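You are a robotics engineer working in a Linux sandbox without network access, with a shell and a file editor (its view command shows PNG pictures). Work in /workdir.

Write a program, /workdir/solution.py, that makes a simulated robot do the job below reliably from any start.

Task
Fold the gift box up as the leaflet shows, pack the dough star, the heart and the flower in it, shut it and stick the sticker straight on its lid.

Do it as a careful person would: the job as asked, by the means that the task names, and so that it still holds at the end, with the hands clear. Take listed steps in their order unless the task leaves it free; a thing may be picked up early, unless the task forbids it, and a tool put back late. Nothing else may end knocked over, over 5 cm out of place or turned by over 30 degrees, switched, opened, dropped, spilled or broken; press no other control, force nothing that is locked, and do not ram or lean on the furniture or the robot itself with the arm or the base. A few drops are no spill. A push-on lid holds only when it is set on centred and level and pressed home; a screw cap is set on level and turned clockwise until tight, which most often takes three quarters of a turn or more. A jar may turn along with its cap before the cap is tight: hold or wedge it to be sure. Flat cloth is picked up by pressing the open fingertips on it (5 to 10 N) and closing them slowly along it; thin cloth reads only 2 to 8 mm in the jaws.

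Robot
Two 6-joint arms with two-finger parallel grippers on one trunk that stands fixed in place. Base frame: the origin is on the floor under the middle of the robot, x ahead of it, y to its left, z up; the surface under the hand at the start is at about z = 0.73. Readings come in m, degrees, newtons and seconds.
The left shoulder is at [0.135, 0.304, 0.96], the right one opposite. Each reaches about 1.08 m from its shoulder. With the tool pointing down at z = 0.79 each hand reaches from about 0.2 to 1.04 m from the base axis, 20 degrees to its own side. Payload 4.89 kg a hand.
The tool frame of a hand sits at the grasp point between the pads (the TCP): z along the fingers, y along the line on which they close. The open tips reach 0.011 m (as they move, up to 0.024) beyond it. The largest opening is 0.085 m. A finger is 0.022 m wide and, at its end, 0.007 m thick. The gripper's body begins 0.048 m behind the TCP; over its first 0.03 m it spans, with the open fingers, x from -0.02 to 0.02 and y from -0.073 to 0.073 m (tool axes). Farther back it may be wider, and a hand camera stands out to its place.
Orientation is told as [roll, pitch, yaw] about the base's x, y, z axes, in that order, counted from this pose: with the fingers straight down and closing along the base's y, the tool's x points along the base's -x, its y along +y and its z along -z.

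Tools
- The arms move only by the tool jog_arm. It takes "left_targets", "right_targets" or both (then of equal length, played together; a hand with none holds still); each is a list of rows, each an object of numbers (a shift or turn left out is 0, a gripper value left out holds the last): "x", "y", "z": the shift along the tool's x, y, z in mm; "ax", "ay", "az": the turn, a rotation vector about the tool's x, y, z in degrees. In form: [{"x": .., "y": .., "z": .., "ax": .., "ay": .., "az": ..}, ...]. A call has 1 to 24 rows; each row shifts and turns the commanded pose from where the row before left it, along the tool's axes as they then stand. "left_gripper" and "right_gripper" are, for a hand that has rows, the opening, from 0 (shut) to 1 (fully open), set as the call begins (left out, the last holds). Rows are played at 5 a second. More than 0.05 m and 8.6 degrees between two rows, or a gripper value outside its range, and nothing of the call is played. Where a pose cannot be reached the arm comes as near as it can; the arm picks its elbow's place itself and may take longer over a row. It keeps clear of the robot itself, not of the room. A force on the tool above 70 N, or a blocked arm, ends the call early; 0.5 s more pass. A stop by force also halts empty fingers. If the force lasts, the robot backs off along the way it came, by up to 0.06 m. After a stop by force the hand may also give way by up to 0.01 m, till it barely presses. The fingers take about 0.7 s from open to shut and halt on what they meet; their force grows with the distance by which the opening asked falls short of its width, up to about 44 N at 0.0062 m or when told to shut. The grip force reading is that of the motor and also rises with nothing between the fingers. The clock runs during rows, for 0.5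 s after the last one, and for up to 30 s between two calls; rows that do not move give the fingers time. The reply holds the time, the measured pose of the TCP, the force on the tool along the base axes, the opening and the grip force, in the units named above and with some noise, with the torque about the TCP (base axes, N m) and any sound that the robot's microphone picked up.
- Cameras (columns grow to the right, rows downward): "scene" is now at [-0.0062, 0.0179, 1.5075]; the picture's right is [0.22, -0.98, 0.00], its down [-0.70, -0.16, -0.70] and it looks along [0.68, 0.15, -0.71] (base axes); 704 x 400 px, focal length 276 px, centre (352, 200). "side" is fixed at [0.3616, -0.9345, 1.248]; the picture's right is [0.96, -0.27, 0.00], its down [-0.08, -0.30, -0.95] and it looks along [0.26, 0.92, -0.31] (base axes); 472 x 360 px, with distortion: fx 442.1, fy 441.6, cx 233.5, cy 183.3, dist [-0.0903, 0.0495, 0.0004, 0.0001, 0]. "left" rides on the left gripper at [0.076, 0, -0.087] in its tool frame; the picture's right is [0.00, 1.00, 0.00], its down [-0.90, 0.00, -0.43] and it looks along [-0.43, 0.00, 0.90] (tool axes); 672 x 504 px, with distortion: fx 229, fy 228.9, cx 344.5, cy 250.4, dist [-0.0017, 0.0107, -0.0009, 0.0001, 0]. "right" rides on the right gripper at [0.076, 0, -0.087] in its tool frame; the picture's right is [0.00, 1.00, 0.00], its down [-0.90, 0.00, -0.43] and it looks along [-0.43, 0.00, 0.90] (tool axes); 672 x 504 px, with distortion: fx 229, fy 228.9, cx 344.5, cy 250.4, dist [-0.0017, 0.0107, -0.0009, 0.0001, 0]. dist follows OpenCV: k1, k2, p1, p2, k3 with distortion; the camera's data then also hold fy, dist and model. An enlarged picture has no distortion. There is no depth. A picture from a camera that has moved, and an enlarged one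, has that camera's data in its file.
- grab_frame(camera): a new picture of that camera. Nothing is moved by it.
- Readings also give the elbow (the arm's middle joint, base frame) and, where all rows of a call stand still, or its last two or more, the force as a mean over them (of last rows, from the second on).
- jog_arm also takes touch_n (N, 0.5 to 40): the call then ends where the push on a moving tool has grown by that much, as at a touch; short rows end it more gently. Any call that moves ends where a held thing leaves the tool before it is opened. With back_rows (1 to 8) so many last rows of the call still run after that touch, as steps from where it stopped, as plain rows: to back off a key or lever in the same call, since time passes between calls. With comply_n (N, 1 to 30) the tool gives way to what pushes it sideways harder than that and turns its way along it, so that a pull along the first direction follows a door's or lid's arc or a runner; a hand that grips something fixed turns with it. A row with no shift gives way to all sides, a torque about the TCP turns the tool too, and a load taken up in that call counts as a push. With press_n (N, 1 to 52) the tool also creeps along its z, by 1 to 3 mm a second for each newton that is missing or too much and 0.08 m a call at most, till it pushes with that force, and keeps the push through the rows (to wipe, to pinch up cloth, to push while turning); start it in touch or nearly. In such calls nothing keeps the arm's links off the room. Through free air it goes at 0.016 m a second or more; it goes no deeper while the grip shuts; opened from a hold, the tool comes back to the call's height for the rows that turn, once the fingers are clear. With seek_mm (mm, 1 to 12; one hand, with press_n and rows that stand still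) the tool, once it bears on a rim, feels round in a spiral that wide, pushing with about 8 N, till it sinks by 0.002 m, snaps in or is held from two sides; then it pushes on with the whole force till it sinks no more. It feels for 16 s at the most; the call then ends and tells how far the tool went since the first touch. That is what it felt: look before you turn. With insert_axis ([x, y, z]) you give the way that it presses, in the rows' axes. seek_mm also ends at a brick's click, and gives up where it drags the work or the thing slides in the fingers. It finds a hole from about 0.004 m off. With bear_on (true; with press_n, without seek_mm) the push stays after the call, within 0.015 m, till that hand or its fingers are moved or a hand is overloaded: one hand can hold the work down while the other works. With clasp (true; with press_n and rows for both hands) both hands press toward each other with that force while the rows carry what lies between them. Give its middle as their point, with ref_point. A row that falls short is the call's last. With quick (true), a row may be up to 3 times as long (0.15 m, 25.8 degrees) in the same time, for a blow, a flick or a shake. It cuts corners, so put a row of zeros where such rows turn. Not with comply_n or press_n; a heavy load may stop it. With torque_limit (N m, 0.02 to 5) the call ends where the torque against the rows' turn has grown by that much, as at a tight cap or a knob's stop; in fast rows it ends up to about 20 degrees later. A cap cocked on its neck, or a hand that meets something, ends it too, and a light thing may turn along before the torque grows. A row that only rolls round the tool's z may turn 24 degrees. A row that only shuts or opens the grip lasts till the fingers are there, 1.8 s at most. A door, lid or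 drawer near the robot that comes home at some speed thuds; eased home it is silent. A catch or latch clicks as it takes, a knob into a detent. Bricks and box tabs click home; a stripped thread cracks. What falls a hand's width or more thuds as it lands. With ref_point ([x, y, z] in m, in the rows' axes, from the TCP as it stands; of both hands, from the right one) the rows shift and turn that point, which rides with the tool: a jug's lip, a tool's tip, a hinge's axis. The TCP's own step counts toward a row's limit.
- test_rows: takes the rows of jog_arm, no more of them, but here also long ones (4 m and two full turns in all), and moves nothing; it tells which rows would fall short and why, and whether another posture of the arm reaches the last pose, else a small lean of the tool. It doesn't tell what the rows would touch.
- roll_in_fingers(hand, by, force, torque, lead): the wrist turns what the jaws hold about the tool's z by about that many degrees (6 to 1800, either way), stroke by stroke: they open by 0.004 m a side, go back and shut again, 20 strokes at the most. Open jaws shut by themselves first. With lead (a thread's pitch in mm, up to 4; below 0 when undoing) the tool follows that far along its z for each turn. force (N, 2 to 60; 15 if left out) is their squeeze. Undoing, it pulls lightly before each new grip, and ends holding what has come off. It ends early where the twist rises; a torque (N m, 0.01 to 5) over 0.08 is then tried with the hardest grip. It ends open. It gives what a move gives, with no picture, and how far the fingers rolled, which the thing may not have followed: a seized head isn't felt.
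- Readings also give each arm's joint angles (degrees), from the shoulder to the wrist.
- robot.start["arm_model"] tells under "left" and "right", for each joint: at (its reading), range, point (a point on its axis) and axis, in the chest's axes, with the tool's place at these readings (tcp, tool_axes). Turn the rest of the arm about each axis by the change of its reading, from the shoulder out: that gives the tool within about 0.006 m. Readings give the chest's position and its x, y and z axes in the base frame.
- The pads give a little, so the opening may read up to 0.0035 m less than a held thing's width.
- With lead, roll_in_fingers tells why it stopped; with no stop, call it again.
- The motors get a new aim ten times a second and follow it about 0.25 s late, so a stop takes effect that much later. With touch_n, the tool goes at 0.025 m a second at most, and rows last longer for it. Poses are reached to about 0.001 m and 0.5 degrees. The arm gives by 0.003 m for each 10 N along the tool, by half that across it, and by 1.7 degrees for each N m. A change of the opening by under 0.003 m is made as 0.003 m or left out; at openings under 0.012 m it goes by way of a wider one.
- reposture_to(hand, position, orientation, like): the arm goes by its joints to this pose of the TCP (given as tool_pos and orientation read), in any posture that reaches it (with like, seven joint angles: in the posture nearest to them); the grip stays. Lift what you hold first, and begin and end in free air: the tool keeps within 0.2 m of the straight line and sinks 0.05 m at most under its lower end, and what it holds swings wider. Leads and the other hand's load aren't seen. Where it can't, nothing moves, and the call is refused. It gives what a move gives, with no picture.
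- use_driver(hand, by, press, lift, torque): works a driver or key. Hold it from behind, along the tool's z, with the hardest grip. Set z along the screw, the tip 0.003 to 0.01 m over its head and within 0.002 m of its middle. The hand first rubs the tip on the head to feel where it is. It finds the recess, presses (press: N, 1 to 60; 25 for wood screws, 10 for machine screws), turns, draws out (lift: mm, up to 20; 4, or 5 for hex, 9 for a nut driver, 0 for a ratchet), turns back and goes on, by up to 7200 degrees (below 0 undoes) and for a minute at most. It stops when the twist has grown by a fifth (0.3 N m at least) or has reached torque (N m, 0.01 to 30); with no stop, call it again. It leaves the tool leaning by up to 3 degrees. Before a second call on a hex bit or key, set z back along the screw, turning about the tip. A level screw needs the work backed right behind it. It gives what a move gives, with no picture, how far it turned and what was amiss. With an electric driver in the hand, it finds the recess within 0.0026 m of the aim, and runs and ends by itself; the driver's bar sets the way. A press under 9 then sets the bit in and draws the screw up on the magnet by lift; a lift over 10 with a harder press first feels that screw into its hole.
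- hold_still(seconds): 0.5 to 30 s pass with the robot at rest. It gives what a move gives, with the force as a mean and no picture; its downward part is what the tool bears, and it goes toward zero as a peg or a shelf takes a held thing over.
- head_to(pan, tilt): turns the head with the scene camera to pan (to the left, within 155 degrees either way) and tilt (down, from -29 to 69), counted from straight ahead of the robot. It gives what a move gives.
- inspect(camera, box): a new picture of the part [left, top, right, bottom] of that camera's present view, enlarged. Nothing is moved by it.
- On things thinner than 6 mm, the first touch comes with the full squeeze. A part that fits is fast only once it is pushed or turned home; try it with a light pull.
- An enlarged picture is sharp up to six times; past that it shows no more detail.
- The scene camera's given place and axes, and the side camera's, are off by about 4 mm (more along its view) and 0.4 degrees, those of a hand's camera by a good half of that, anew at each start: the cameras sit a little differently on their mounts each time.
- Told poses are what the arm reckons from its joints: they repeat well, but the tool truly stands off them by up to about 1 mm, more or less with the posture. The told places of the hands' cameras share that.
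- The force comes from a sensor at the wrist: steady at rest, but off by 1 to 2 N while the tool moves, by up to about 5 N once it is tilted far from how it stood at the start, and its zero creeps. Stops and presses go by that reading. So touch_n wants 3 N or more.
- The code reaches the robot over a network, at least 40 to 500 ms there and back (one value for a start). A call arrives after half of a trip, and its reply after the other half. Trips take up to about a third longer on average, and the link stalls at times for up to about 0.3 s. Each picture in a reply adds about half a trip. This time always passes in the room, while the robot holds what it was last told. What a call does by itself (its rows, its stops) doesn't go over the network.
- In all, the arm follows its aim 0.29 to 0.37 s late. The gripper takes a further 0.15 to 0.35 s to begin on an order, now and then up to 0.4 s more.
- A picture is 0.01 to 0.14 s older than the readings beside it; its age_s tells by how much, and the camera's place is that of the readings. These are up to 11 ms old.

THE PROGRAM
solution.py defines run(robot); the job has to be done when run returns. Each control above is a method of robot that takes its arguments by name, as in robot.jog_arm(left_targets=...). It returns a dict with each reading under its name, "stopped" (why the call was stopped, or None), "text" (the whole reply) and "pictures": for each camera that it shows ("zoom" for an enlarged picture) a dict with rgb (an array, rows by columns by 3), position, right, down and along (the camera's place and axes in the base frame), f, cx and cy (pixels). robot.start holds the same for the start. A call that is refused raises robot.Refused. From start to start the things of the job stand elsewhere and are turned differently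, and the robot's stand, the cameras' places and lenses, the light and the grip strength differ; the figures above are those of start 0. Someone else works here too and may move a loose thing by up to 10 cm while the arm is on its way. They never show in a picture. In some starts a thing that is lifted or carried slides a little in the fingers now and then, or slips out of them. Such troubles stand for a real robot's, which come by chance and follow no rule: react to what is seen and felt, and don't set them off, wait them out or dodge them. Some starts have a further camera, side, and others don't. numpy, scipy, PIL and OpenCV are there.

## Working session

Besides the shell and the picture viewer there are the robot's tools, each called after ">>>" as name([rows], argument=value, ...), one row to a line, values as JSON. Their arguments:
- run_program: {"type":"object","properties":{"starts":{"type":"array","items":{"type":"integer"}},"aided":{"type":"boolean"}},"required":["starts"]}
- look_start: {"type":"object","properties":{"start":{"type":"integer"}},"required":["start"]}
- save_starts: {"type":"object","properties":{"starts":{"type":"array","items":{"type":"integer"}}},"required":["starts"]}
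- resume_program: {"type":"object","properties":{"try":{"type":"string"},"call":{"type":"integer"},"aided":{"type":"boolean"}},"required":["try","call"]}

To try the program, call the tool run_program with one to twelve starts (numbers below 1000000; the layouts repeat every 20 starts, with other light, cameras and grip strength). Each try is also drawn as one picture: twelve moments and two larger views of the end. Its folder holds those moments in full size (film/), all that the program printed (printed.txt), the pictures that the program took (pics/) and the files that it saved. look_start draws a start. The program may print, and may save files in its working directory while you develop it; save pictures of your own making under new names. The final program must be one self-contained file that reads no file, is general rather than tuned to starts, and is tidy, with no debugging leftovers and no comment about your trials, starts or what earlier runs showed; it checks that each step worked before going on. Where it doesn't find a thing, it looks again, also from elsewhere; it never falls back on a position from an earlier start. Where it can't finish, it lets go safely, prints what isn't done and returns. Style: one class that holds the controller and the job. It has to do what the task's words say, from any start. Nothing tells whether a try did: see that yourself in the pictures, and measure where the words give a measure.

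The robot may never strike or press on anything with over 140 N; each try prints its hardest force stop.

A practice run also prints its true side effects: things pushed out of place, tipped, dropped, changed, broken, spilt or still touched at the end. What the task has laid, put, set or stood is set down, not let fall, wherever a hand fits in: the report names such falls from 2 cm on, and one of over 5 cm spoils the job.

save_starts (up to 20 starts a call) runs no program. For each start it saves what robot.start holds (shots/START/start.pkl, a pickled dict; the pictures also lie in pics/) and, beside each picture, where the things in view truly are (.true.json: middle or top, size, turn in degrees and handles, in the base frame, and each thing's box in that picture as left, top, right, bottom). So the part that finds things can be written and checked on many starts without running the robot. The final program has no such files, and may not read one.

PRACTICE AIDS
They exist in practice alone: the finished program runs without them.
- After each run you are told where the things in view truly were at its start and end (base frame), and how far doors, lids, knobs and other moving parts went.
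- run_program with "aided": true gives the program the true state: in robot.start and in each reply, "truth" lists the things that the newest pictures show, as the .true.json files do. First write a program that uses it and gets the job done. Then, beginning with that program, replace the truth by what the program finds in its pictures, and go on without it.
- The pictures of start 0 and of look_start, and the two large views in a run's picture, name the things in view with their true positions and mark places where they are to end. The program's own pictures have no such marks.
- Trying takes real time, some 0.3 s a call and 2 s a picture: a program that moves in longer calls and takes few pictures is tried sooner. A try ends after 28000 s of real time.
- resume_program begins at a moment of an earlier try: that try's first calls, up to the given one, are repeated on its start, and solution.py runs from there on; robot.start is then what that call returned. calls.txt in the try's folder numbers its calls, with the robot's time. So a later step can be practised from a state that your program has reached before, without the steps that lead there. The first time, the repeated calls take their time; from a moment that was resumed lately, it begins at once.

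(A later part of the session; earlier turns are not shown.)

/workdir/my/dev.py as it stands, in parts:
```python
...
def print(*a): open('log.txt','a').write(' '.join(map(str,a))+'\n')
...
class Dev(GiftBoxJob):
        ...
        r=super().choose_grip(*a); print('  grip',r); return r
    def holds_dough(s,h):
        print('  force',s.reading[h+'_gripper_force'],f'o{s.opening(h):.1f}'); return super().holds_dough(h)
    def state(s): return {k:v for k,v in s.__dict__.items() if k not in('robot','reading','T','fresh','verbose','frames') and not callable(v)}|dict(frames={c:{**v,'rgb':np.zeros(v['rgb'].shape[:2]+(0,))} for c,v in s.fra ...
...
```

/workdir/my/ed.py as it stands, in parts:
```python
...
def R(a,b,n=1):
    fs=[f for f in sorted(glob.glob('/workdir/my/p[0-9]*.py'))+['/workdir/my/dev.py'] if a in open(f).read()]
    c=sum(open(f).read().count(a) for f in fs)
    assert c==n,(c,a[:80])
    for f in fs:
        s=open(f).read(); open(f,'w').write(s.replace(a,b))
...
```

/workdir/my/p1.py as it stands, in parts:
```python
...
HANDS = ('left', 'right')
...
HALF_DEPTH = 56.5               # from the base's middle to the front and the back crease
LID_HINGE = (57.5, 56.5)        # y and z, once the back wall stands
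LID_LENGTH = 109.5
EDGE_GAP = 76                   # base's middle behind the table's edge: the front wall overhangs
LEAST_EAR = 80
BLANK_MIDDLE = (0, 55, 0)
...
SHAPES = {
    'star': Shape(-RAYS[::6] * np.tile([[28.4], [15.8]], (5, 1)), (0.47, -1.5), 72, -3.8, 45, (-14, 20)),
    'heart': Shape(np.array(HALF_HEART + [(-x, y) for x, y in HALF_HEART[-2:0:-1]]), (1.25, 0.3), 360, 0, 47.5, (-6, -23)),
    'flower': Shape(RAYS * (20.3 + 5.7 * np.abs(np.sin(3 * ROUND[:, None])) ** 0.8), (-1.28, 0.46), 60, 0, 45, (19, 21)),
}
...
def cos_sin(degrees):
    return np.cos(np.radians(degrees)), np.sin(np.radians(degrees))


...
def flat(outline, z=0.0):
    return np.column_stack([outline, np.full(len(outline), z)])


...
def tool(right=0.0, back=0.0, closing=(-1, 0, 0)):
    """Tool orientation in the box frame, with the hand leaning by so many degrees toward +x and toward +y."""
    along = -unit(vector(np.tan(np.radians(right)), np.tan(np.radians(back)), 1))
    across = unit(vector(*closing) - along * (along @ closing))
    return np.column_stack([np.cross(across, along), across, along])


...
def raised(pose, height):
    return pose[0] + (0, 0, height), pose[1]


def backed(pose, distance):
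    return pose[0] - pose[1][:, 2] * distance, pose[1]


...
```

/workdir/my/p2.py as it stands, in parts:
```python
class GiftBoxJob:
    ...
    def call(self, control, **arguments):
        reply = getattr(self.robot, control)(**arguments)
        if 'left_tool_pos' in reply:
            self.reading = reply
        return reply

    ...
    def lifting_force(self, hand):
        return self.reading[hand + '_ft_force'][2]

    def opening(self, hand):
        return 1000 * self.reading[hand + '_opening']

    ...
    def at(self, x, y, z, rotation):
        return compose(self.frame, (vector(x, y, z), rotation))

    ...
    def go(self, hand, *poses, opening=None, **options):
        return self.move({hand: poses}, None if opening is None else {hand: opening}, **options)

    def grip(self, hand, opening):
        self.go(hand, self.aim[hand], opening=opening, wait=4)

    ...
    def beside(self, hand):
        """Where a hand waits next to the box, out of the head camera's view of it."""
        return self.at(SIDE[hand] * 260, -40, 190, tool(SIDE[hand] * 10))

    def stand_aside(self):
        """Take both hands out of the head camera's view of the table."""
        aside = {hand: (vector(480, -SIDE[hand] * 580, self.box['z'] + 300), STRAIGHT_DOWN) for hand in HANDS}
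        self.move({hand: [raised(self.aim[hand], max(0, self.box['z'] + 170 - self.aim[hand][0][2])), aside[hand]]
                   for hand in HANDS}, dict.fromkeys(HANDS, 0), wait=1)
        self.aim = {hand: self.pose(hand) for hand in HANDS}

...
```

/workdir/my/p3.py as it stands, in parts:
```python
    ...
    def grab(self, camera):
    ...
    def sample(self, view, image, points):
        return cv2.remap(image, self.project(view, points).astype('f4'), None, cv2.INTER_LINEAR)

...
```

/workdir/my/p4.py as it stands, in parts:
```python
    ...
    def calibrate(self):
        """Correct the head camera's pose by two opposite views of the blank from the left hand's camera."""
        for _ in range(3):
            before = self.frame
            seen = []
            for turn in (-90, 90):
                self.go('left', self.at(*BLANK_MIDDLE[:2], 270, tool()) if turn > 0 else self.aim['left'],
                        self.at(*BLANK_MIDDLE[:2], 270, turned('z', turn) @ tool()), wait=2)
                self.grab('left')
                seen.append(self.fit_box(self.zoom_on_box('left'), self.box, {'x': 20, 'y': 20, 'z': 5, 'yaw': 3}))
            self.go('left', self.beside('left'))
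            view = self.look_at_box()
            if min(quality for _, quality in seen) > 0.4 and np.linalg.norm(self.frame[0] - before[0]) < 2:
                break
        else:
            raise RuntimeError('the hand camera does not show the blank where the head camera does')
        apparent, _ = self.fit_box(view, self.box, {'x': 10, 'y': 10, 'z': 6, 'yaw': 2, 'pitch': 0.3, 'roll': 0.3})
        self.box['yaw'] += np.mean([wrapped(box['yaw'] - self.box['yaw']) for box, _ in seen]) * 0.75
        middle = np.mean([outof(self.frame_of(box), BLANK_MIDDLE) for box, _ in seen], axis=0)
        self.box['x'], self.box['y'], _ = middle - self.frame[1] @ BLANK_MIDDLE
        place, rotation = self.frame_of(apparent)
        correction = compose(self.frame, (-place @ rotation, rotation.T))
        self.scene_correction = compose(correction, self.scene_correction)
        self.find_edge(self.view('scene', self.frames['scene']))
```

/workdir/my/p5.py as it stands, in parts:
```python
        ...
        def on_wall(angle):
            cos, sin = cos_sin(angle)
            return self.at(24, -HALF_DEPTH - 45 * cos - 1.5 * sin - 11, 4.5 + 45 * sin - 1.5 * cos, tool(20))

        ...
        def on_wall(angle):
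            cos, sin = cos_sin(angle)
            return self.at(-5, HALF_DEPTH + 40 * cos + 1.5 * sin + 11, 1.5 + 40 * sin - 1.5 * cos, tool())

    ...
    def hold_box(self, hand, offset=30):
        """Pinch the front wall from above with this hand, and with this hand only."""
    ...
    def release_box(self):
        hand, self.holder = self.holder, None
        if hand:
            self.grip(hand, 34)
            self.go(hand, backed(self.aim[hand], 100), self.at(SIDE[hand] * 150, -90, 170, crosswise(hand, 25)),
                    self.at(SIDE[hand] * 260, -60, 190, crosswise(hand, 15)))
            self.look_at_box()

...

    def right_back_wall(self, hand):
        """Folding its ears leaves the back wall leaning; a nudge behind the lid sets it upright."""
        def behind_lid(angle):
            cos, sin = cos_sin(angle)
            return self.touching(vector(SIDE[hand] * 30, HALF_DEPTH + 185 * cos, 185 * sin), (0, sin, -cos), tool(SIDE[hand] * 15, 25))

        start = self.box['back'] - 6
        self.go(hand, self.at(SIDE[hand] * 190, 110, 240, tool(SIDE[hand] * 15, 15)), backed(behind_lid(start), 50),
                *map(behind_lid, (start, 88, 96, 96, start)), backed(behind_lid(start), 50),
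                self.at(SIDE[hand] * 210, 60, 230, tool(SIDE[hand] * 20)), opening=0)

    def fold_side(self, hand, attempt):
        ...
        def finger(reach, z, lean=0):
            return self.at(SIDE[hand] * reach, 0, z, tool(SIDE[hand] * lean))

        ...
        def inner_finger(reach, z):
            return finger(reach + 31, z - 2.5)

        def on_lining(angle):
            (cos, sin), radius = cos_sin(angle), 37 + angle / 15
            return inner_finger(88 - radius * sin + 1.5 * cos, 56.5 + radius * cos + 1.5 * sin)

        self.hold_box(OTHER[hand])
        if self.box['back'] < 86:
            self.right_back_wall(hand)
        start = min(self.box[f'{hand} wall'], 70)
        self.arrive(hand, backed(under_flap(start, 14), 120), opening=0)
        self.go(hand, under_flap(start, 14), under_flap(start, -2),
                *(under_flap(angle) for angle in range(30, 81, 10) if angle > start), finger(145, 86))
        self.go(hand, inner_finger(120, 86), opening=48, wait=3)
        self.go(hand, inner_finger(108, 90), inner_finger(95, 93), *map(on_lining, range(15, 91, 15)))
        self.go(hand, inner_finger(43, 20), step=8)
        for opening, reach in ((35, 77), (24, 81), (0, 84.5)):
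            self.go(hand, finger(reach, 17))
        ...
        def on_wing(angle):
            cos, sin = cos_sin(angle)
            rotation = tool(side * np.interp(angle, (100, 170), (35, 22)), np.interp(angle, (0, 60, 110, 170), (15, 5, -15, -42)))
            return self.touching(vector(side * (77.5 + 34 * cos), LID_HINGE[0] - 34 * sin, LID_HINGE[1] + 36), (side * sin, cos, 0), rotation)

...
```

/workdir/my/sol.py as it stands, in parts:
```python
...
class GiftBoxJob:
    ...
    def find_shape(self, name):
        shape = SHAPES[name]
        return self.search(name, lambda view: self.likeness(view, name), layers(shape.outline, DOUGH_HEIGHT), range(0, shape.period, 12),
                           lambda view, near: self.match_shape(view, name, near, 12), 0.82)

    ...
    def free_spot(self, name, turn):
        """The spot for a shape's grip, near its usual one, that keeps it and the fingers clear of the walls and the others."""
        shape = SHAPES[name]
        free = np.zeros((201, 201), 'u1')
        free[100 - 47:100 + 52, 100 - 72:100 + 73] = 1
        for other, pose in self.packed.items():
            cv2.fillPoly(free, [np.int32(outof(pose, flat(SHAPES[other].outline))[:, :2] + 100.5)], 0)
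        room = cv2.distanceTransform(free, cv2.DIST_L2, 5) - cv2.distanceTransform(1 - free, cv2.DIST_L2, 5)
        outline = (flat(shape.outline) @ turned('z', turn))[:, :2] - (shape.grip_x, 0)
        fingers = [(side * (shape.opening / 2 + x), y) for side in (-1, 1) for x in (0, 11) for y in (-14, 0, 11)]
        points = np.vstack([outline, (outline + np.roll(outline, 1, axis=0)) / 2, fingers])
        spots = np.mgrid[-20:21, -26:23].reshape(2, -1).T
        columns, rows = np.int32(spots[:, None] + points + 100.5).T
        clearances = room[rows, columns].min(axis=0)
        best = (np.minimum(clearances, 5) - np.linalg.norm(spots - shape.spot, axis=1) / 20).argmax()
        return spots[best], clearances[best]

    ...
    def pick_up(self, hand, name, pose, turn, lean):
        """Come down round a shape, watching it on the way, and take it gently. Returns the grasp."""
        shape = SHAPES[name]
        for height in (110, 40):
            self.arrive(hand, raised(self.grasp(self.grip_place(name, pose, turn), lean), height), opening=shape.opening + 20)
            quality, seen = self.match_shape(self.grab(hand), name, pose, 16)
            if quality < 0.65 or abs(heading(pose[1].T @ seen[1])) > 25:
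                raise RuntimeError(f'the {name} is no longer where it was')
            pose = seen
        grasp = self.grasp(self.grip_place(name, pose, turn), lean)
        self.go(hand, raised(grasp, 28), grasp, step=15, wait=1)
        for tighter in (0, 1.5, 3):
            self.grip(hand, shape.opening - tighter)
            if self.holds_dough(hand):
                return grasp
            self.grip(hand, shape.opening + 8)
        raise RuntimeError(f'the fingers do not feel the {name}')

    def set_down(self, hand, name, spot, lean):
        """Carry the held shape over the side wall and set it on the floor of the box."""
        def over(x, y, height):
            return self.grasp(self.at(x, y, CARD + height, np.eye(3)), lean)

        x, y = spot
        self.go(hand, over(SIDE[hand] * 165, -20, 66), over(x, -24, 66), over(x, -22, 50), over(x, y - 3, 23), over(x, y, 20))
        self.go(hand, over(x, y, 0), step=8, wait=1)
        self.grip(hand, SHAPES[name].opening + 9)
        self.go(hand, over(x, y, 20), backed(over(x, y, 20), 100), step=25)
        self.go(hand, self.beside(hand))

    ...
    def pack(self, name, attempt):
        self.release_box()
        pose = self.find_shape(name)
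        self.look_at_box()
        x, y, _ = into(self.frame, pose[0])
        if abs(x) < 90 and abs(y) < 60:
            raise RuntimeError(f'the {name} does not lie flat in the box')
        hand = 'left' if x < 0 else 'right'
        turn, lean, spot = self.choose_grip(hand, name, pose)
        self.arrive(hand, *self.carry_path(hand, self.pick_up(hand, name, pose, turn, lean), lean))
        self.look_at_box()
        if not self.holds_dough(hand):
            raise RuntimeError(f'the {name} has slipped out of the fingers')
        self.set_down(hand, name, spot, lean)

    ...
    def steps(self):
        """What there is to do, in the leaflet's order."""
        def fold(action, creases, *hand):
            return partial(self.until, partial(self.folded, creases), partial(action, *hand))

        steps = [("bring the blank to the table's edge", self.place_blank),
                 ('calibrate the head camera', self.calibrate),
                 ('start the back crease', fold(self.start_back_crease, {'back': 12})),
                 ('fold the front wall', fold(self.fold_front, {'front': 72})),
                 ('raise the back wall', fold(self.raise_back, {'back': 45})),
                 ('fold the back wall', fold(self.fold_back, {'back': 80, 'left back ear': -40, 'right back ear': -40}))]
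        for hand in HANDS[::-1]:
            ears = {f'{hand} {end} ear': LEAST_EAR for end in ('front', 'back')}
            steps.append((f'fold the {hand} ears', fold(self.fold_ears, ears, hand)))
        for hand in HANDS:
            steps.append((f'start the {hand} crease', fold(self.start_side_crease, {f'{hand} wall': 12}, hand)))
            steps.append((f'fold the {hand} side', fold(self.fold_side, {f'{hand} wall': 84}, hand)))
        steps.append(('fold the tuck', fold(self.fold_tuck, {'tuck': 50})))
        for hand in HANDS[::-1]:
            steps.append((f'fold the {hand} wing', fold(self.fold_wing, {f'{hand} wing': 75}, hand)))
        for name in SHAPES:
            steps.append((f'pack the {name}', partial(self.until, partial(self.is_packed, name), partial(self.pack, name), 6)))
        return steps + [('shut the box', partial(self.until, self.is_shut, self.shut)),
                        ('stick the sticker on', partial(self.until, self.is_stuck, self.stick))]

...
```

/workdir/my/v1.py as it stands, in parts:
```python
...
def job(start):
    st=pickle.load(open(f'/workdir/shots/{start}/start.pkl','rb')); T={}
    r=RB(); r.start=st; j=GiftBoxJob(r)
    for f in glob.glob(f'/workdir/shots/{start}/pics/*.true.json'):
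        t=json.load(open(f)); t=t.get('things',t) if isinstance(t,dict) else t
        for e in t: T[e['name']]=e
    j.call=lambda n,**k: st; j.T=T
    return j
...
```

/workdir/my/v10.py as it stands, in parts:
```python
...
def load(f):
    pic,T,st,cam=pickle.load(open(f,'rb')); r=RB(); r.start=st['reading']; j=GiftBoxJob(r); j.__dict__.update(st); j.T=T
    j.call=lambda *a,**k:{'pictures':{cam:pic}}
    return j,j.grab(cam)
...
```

View /workdir/my/a.png

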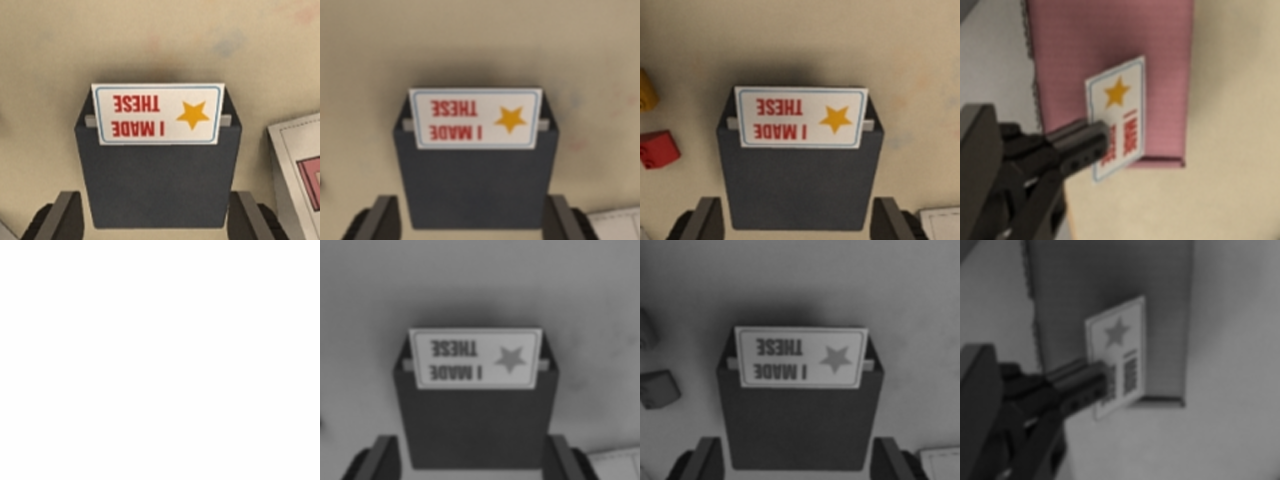

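```bash
cd /workdir; cat > /tmp/e.py <<'E'
import sys; sys.path.insert(0,'my'); from ed import *
M('grab','''    def grab(self, camera):
        self.frames[camera] = self.view(camera, self.call('grab_frame', camera=camera)['pictures'][camera])
        return self.frames[camera]

    def learn_table_colours(self):
        """Each camera has its own cast; all colours are told relative to the light, plain top of the table."""
        self.stand_aside()
        front = flat(np.mgrid[400:851:10, -600:601:10].reshape(2, -1).T, self.box['z'])
        for camera in ('scene', *HANDS):
            view = self.grab(camera)
            colours = self.sample(view, view['rgb'], front[None])[0]
            logs = np.log(colours[colours.any(axis=1)] + 4.0)
            logs = logs[logs[:, 1] > np.percentile(logs[:, 1], 90) - 0.5]
            pinkness = logs @ (1, -2, 1)
            self.table_colour[camera] = np.median(logs[pinkness < np.percentile(pinkness, 25) + 0.15], axis=0)
''')
E
cat > /tmp/t.py <<'E'
exec(open('/workdir/my/v1.py').read())
# how good are table colours from the start pictures, versus the present estimate
for s in range(20):
    j=job(s); st=j.reading; out=[]
    v=j.grab('scene'); ref=j.table_colour['scene']
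    for cam in ('scene','left','right'):
        view=j.view(cam,st['pictures'][cam]); front=flat(np.mgrid[400:851:10,-600:601:10].reshape(2,-1).T,730)
        c=j.sample(view,view['rgb'],front[None])[0]; logs=np.log(c[c.any(axis=1)]+4.0)
        logs=logs[logs[:,1]>np.percentile(logs[:,1],90)-0.5]; p=logs@(1,-2,1); m=np.median(logs[p<np.percentile(p,25)+0.15],axis=0)
        out.append(np.int32(np.exp(m)))
    print(s,np.int32(np.exp(ref)),*out)
E
python /tmp/t.py; python - <<'E'
import pickle,numpy as np
for s in (0,3,4,5,6): print(s,{k:np.int32(np.exp(v)) for k,v in pickle.load(open(f'/workdir/runs/053_start{s}/state19.pkl','rb'))['table_colour'].items()})
E
```

```text
0 [149 138 111] [149 136 110] [166 145 120] [164 146 119]
1 [195 191 161] [193 189 159] [197 189 159] [189 189 164]
2 [184 156 118] [183 156 117] [236 201 154] [190 169 133]
3 [181 164 136] [177 161 133] [192 173 142] [194 173 138]
4 [202 176 142] [197 173 138] [198 181 149] [174 154 124]
5 [181 170 136] [176 164 131] [220 202 161] [175 159 128]
6 [159 144 118] [159 142 118] [159 142 119] [195 184 155]
7 [166 149 122] [164 149 119] [189 163 137] [180 158 127]
8 [197 186 154] [194 183 151] [255 237 195] [231 220 184]
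9 [213 189 152] [211 187 152] [194 164 130] [203 181 144]
10 [164 155 133] [163 152 130] [149 144 125] [197 181 155]
11 [170 161 133] [164 156 128] [178 159 128] [194 177 146]
12 [163 149 121] [156 144 115] [155 142 115] [161 149 121]
13 [187 156 122] [181 152 118] [195 176 144] [213 187 149]
14 [137 138 119] [135 136 117] [156 151 129] [149 141 119]
15 [164 149 122] [159 144 118] [174 159 133] [189 167 137]
16 [208 188 152] [206 186 152] [177 164 139] [164 154 127]
17 [199 190 164] [194 184 159] [194 191 167] [187 175 154]
18 [201 175 141] [194 171 136] [238 211 171] [183 166 138]
19 [156 146 119] [152 144 115] [156 151 121] [164 159 129]
0 {'scene': array([149, 137, 111], dtype=int32), 'left': array([183, 161, 133], dtype=int32)}
3 {'scene': array([181, 164, 136], dtype=int32), 'left': array([198, 178, 147], dtype=int32)}
4 {'scene': array([208, 183, 145], dtype=int32), 'left': array([193, 176, 146], dtype=int32)}
5 {'scene': array([190, 176, 142], dtype=int32), 'left': array([248, 228, 183], dtype=int32)}
6 {'scene': array([159, 142, 118], dtype=int32), 'left': array([192, 175, 144], dtype=int32)}
```

```bash
cd /workdir; cat > /tmp/e.py <<'E'
import sys; sys.path.insert(0,'my'); from ed import *
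M('grab','''    def grab(self, camera):
        view = self.frames[camera] = self.view(camera, self.call('grab_frame', camera=camera)['pictures'][camera])
        if camera not in self.table_colour:
            self.learn_table_colour(view)
        return view

    def learn_table_colour(self, view):
        """Each camera has its own cast, so colours are told relative to the light, plain top of the table."""
        around = np.mgrid[-80:171:10, -480:481:10].reshape(2, -1).T + (self.box['x'], view['pose'][0][1])
        colours = self.sample(view, view['rgb'], flat(around, self.box['z'])[None])[0]
        logs = np.log(colours[colours.any(axis=1)] + 4.0)
        logs = logs[logs[:, 1] > np.percentile(logs[:, 1], 90) - 0.5]
        pinkness = logs @ (1, -2, 1)
        self.table_colour[view['camera']] = np.median(logs[pinkness < np.percentile(pinkness, 25) + 0.15], axis=0)
''')
R("""        for _ in range(3):
            before = self.frame
            seen = []
""","""        self.grab('right')      # while it has a wide view of the table, to learn its colours
        for _ in range(3):
            before = self.frame
            seen = []
""")
M('right_back_wall','''    def right_back_wall(self, attempt):
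        """Folding its ears leaves the back wall leaning, in the side walls' way; a nudge behind the lid sets it upright."""
        def behind_lid(angle):
            cos, sin = cos_sin(angle)
            return self.at(-30, HALF_DEPTH + BLANK_TAIL * cos + 12.5, BLANK_TAIL * sin - 20, tool(-15))

        self.hold_box('right')
        start = min(self.box['back'], 84) - 7
        self.go('left', self.at(-190, 60, 260, tool(-15)), raised(behind_lid(start), 55), behind_lid(start),
                behind_lid(90), behind_lid(98 + 8 * attempt), opening=0, wait=2)
        self.go('left', behind_lid(start), raised(behind_lid(start), 55), self.at(-190, 60, 260, tool(-15)), self.beside('left'))
''')
R("""        if self.box['back'] < 86:
            self.right_back_wall(hand)
""","")
R("LID_LENGTH = 109.5\n","LID_LENGTH = 109.5\nBLANK_TAIL = 214.5              # from the back crease to the end of the tuck\n")
R("""            steps.append((f'fold the {hand} side',""","""            if hand == 'left':
                steps.append(('set the back wall upright', fold(self.right_back_wall, {'back': 85})))
            steps.append((f'fold the {hand} side',""")
R("""        for tighter in (0, 1.5, 3):
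            self.grip(hand, shape.opening - tighter)
            if self.holds_dough(hand):
                return grasp
            self.grip(hand, shape.opening + 8)
""","""        for tighter in range(5):
            self.grip(hand, shape.opening - tighter)
            if self.squeeze(hand) > 2.2:
                return grasp
            self.grip(hand, shape.opening + 6)
""")
M('holds_dough','''    def squeeze(self, hand):
        return self.reading[hand + '_gripper_force']
''')
R("if not self.holds_dough(hand):","if self.squeeze(hand) < 0.5:")
R("72, -3.8, 45, (-14, 20))","72, -3.8, 43.5, (-14, 20))")
R("360, 0, 47.5, (-6, -23))","360, 0, 47, (-6, -23))")
R("60, 0, 45, (19, 21))","60, 0, 44, (19, 21))")
R("SHAPES[name].opening + 9)","SHAPES[name].opening + 10)")
R("shape.opening + 20)","shape.opening + 21)")
R("for x in (0, 11) for y in (-14, 0, 11)]","for x in (0, 11.5) for y in (-14, 0, 11)]")
s=open('my/dev.py').read().replace("""    def holds_dough(s,h):
        print('  force',s.reading[h+'_gripper_force'],f'o{s.opening(h):.1f}'); return super().holds_dough(h)""","""    def squeeze(s,h):
        print('  force',s.reading[h+'_gripper_force'],f'o{s.opening(h):.1f}'); return super().squeeze(h)""")
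open('my/dev.py','w').write(s)
E
python /tmp/e.py; sed -i "s/'\[8\]','\[9\]','\[11\]','\[12\]','\[13\]'/'[8]','[9]','[10]','[12]','[13]','[14]'/; s/float(t)>30 for/30<float(t)<120 for/" my/s; my/mk from=53_7:9 last=11 v=9,10
```

```text
resume 053_start7 call 88
```

>>> resume_program(try="053_start7", call=88, aided=true)

```text
start 7: the program ran to its end; ended at 307 s after 20 calls; force stops 0; side effects: home box front is still touched; picture: runs/054_start7/film.png
truly, at the start (base frame, m): gift box middle [0.681, 0.041, 0.731], turned -98.0 degrees; dough star middle [0.819, 0.344, 0.739], turned -135.0 degrees; gift box inside top [0.685, 0.04, 0.733], turned -98.0 degrees; heart middle [0.912, 0.335, 0.739], turned 67.0 degrees; flower middle [0.868, 0.193, 0.739], turned 107.0 degrees; sticker middle [0.702, -0.306, 0.805], turned -99.0 degrees; gift box left inner wall middle [0.707, 0.216, 0.731], turned to 0.0 degrees (shut 90.0, open 0.0); leg piece middle [0.679, 0.499, 0.735], turned 25.0 degrees; gift box left front ear middle [0.615, 0.161, 0.731], turned to -0.0 degrees (shut 90.0, open 0.0); gift box right wall top middle [0.66, -0.105, 0.731], turned to 0.0 degrees (shut 90.0, open 0.0); gift box right inner wall middle [0.656, -0.135, 0.731], turned to 0.0 degrees (shut 90.0, open 0.0); gift box right outer wall middle [0.665, -0.074, 0.731], turned to -0.0 degrees (shut 90.0, open 0.0); gift box right front ear middle [0.584, -0.056, 0.731], turned to -0.0 degrees (shut 90.0, open 0.0); gift box left wall top middle [0.702, 0.186, 0.731], turned to 0.0 degrees (shut 90.0, open 0.0); dough bead middle [0.76, 0.485, 0.748], turned 90.0 degrees; gift box left outer wall middle [0.698, 0.155, 0.731], turned to -0.0 degrees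 (shut 90.0, open 0.0)
truly, at the end (base frame, m): gift box middle [0.648, 0.023, 0.732], turned -90.0 degrees; dough star middle [0.819, 0.344, 0.739], turned -135.0 degrees; gift box inside top [0.652, 0.023, 0.733], turned -90.0 degrees; heart middle [0.912, 0.335, 0.739], turned 67.0 degrees; flower middle [0.868, 0.193, 0.739], turned 107.0 degrees; sticker middle [0.702, -0.306, 0.805], turned -99.0 degrees; gift box front wall middle [0.591, 0.023, 0.759], turned to 89.9 degrees (shut 90.0, open 0.0); gift box right front ear middle [0.616, -0.061, 0.758], turned to 91.6 degrees (shut 90.0, open 0.0); gift box right back ear middle [0.681, -0.061, 0.759], turned to 92.1 degrees (shut 90.0, open 0.0); gift box right outer wall middle [0.648, -0.093, 0.732], turned to 0.2 degrees (shut 90.0, open 0.0); gift box back wall middle [0.705, 0.023, 0.759], turned to 87.9 degrees (shut 90.0, open 0.0); gift box left front ear middle [0.616, 0.108, 0.758], turned to 89.5 degrees (shut 90.0, open 0.0); gift box right wall top middle [0.648, -0.124, 0.732], turned to 1.0 degrees (shut 90.0, open 0.0); gift box left inner wall middle [0.648, 0.104, 0.76], turned to 96.7 degrees (shut 90.0, open 0.0); gift box left wall top middle [0.648, 0.108, 0.787], turned to 82.5 degrees (shut 90.0, open 0.0); gift box left outer wall middle [0.648, 0.111, 0.759], turned to 89.5 degrees (shut 90.0, open 0.0)
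truly, parts that move: gift box left inner wall turns from 90 (shut) to 0 (open) degrees: 0 at the start, 0 to 110.1 on the way, 96.7 at the end; gift box left front ear turns from 90 (shut) to 0 (open) degrees: -0 at the start, -7.6 to 161.3 on the way, 89.5 at the end; gift box right wall top turns from 90 (shut) to 0 (open) degrees: 0 at the start, -0.1 to 2.1 on the way, 1 at the end; gift box right inner wall turns from 90 (shut) to 0 (open) degrees: 0 at the start, 0 to 0.1 on the way, 0.1 at the end; gift box right outer wall turns from 90 (shut) to 0 (open) degrees: -0 at the start, -0.2 to 1.2 on the way, 0.2 at the end; gift box right front ear turns from 90 (shut) to 0 (open) degrees: -0 at the start, -7.6 to 164.3 on the way, 91.6 at the end; gift box left wall top turns from 90 (shut) to 0 (open) degrees: 0 at the start, -0.2 to 89.7 on the way, 82.5 at the end; gift box left outer wall turns from 90 (shut) to 0 (open) degrees: -0 at the start, -0 to 90.5 on the way, 89.5 at the end
```

```bash
cd /workdir; my/l | cut -c1-170 | sed 's/the commanded pose is now the measured one//' | head -30
```

```text
== 054_start7
[9] set the back wall upright #88 t=262 
   #89 right_back_wall:922 L(-30.8,39.6,194.5) F(0.3,1.2,-0.4) o0.0 back=92 lid=6
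   #90 right_back_wall:924 L(-260.6,-40.2,192.9) F(0.5,0.9,-0.4) o0.0 back=85 lid=1
  look q0.79 mv(0.0,-0.0,0.0) err(0.7,0.1,0.4) back 86/85 | 
[10] fold the left side #91 t=270 err(0.7,0.1,0.4)
   #92 fold_side:946 L(-276.9,-0.2,122.2) F(0.5,1.4,-0.1) o0.0 
   #93 fold_side:947 L(-144.5,-1.7,86.3) F(-0.2,0.9,-0.5) o0.0 Lwal=62 Lrim=6 Llin=5
   #94 fold_side:949 L(-150.9,-1.4,83.1) F(-0.8,0.3,-0.4) o48.4 Lwal=72
   #95 fold_side:950 L(-75.7,-0.9,56.5) F(-1.0,0.6,3.2) o49.2 Lwal=90 Lrim=69 Llin=20
   #96 fold_side:951 L(-73.9,-2.0,18.1) F(-0.1,0.9,2.2) o48.8 Lrim=84 Llin=58
   #97 fold_side:953 L(-76.2,-1.4,16.6) F(1.8,0.6,0.4) o48.8 Lwal=88 Lrim=86
   #98 fold_side:954 L(-76.4,-1.6,17.0) F(1.9,-0.3,-0.1) o35.2 Llin=62
   #99 fold_side:953 L(-80.5,-1.8,16.1) F(2.7,0.3,-0.6) o35.2 Lrim=89 Llin=67
   #100 fold_side:954 L(-80.4,-1.7,16.5) F(1.7,0.2,0.3) o24.4 Llin=73
   #101 fold_side:953 L(-82.7,-1.7,16.5) F(6.9,-0.9,-0.5) o25.2 
   #102 fold_side:954 L(-84.5,-1.7,18.2) F(2.2,1.6,2.4) o9.2 Lrim=70 Llin=110
   #103 fold_side:960 L(-84.5,-1.5,18.0) F(-1.5,-5.8,26.1) o9.6 
   #104 fold_side:960 L(-84.0,-0.9,16.4) F(-3.0,-9.3,36.6) o9.6 heard: click, click Lrim=82 Llin=98
   #105 fold_side:963 L(-84.0,-0.8,16.3) F(-0.1,1.7,5.6) o9.6 
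   #106 fold_side:964 L(-84.0,-1.0,16.3) F(-0.2,0.6,-0.3) o34.3 
   #107 fold_side:965 L(-259.8,-40.2,190.1) F(0.3,1.2,-0.3) o34.3 back=88
  look q0.81 mv(0.2,0.1,0.0) err(0.5,0.0,0.3) Lwal 89/90 | 
end #108 t=306 err(0.5,0.0,0.3)
```

```bash
cd /workdir; for s in 0 3 4 5 6 7; do sed -n '/^\[3\]/,/^\[6\]/p' runs/053_start$s/log.txt | grep look | sed 's/.*err/err/; s/|.*//' | tr '\n' ' '; echo; done;  for s in 0 3 4 5 6; do sed -n '/^\[6\]/,/^\[15\]/p' runs/053_start$s/log.txt | grep look | sed 's/.*err//; s/).*/)/' | tr '\n' ' '; echo; done
```

```text
err(0.1,0.6,0.1) front 77/80  err(0.7,0.6,-0.0) back 52/52  err(0.8,0.1,0.0) back 88/87 Lbe -13/-10 Rbe -12/-10  
err(0.4,2.5,-0.2) front 73/78  err(0.5,1.5,-0.2) back 51/52  err(1.1,1.1,-0.2) back 88/87 Lbe -13/-24 Rbe -13/-11  
err(-1.8,1.6,0.3) front 76/80  err(-1.5,0.6,0.3) back 55/55  err(-0.9,0.9,0.5) back 89/88 Lbe -15/-27 Rbe -15/-13  
err(-0.8,1.2,0.5) front 78/82  err(-0.8,0.3,0.4) back 52/52  err(-0.3,0.7,-0.2) back 90/88 Lbe -15/-13 Rbe -15/-13  
err(-0.2,1.7,0.4) front 76/79  err(-0.3,0.7,0.4) back 51/51  err(-0.9,0.7,0.4) back 88/87 Lbe -12/-10 Rbe -13/-10  
err(1.0,0.0,0.7) front 80/81  err(0.5,0.1,0.7) back 54/55  err(0.8,-0.7,0.0) back 89/87 Lbe -14/-25 Rbe -14/-12  
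(-0.2,0.7,-0.5) (0.2,0.6,-0.5) (1.4,0.2,-0.3) (1.9,0.4,0.5) (2.3,-0.4,-0.4) (0.9,-0.4,-0.6) (0.7,0.5,-0.1) (1.6,-0.6,-0.1) (2.2,-0.1,0.2) (3.9,-3.7,-2.2) (1.9,-0.1,-0.4) (4.1,-2.4,0.8) 
(0.5,1.8,-0.6) (0.9,1.6,-0.5) (0.9,1.3,0.5) (1.6,1.1,0.4) (0.4,1.1,0.3) (0.8,1.7,0.1) (0.5,1.1,-0.3) (0.3,0.7,-0.1) (1.6,1.5,0.2) (1.9,-1.2,-0.8) (1.6,1.1,0.1) (4.0,-0.3,1.7) 
(-1.8,0.6,0.3) (-1.6,0.5,0.3) (0.2,1.6,0.6) (1.1,1.1,0.8) (0.8,1.2,0.9) (-1.2,0.1,0.3) (-1.9,0.1,-0.0) (-1.4,0.1,0.5) (-0.9,0.0,0.5) (-1.3,-2.3,-0.7) (-1.0,-0.2,0.5) (0.3,-1.2,1.8) 
(-0.6,1.1,-0.1) (-0.3,0.7,-0.1) (-0.0,1.1,0.3) (0.0,0.3,0.4) (-0.1,0.3,0.3) (-0.5,0.1,0.1) (-1.5,0.6,-0.1) (-0.5,0.4,-0.3) (-0.0,-0.7,0.1) (0.8,-0.9,-1.6) (-0.3,0.7,-0.3) (-0.3,-1.5,1.7) 
(-1.0,0.9,0.0) (-0.5,0.7,0.0) (0.1,1.5,0.3) (0.9,0.9,0.4) (0.1,0.3,0.4) (-0.6,0.2,0.1) (-0.8,0.6,0.5) (-1.0,0.6,0.3) (0.3,0.7,0.9) (1.3,-1.9,-1.5) (0.2,0.8,0.3) (3.2,-1.1,1.3) 
```

```bash
cd /workdir; for s in 0 3 4 5 6; do grep fold_side runs/053_start$s/log.txt | sed 's/.*fold_side:[0-9]* //; s/ heard://' | tr '\n' '|' | cut -c1-330; echo; done; grep -h "  force" runs/053_start[3456]/log.txt | sed 's/  force //' | tr '\n' '|'
```

```text
L(-83.7,-0.3,17.3) F(-0.4,-11.4,42.6) o9.2 |L(-83.7,0.5,14.8) F(-0.5,-11.4,47.3) o9.2 click, click |R(84.3,1.3,18.3) F(5.9,-9.3,46.1) o9.6 click, click |

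L(-84.1,0.2,15.1) F(-2.7,-8.2,36.4) o9.3 click, click |R(84.8,1.4,16.3) F(5.3,-8.0,36.8) o9.3 click, click |

L(-84.3,-0.3,16.4) F(-0.6,-4.3,27.0) o9.6 click, click |R(84.6,0.5,16.5) F(0.9,-6.6,25.5) o9.6 click, click |

L(-84.9,1.3,16.6) F(-4.4,-6.7,44.7) o9.2 click, click |R(84.9,1.0,17.0) F(3.7,-8.2,45.4) o9.2 click, click |

L(-84.8,0.5,16.6) F(-0.0,-7.6,26.0) o9.6 click, click |R(84.5,0.9,17.8) F(2.2,-7.4,25.6) o9.6 click, click |

1.6 o46.1|1.6 o46.1|2.2 o48.3|2.5 o48.3|3.1 o46.4|3.5 o46.4|2.4 o46.1|2.3 o45.4|2.4 o48.6|1.9 o48.6|2.1 o46.1|2.2 o46.1|1.6 o45.6|1.7 o45.6|2.7 o48.4|2.1 o48.4|2.8 o46.0|2.8 o46.0|2.2 o45.6|2.6 o45.1|2.7 o48.8|2.1 o48.8|3.1 o46.0|3.2 o45.6|
```

```bash
cd /workdir; cat > /tmp/e.py <<'E'
import sys; sys.path.insert(0,'my'); from ed import *
R("""        for z in (6, 0, -4, -8):
            clicks += self.go(hand, finger(84.5, z), wait=2).count('click')
            if clicks >= 2 or self.lifting_force(hand) > 48:""","""        for z in (6, 0, -4, -8, -12, -16):
            clicks += self.go(hand, finger(84.5, z), wait=2).count('click')
            if clicks >= 2 or self.lifting_force(hand) > 55:""")
R("behind_lid(98 + 8 * attempt)","behind_lid(102 + 8 * attempt)")
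R("fold(self.right_back_wall, {'back': 85})","fold(self.right_back_wall, {'back': 83})")
R("{'front': 72}","{'front': 66}")
R("{'back': 80, 'left back ear'","{'back': 85, 'left back ear'")
R("on_wall(150 + 2 * attempt)","on_wall(151 + 2 * attempt)")
R("""backed(on_wing(70), 100), self.beside(hand))
""","""backed(on_wing(70), 100), self.beside(hand))
        self.box[f'{hand} wing'] = 86.0
        self.release_box()
""")
R("""        self.release_box()
        pose = self.find_shape(name)""","""        pose = self.find_shape(name)""")
E
python /tmp/e.py; my/mk
```

```text
(no output)
```

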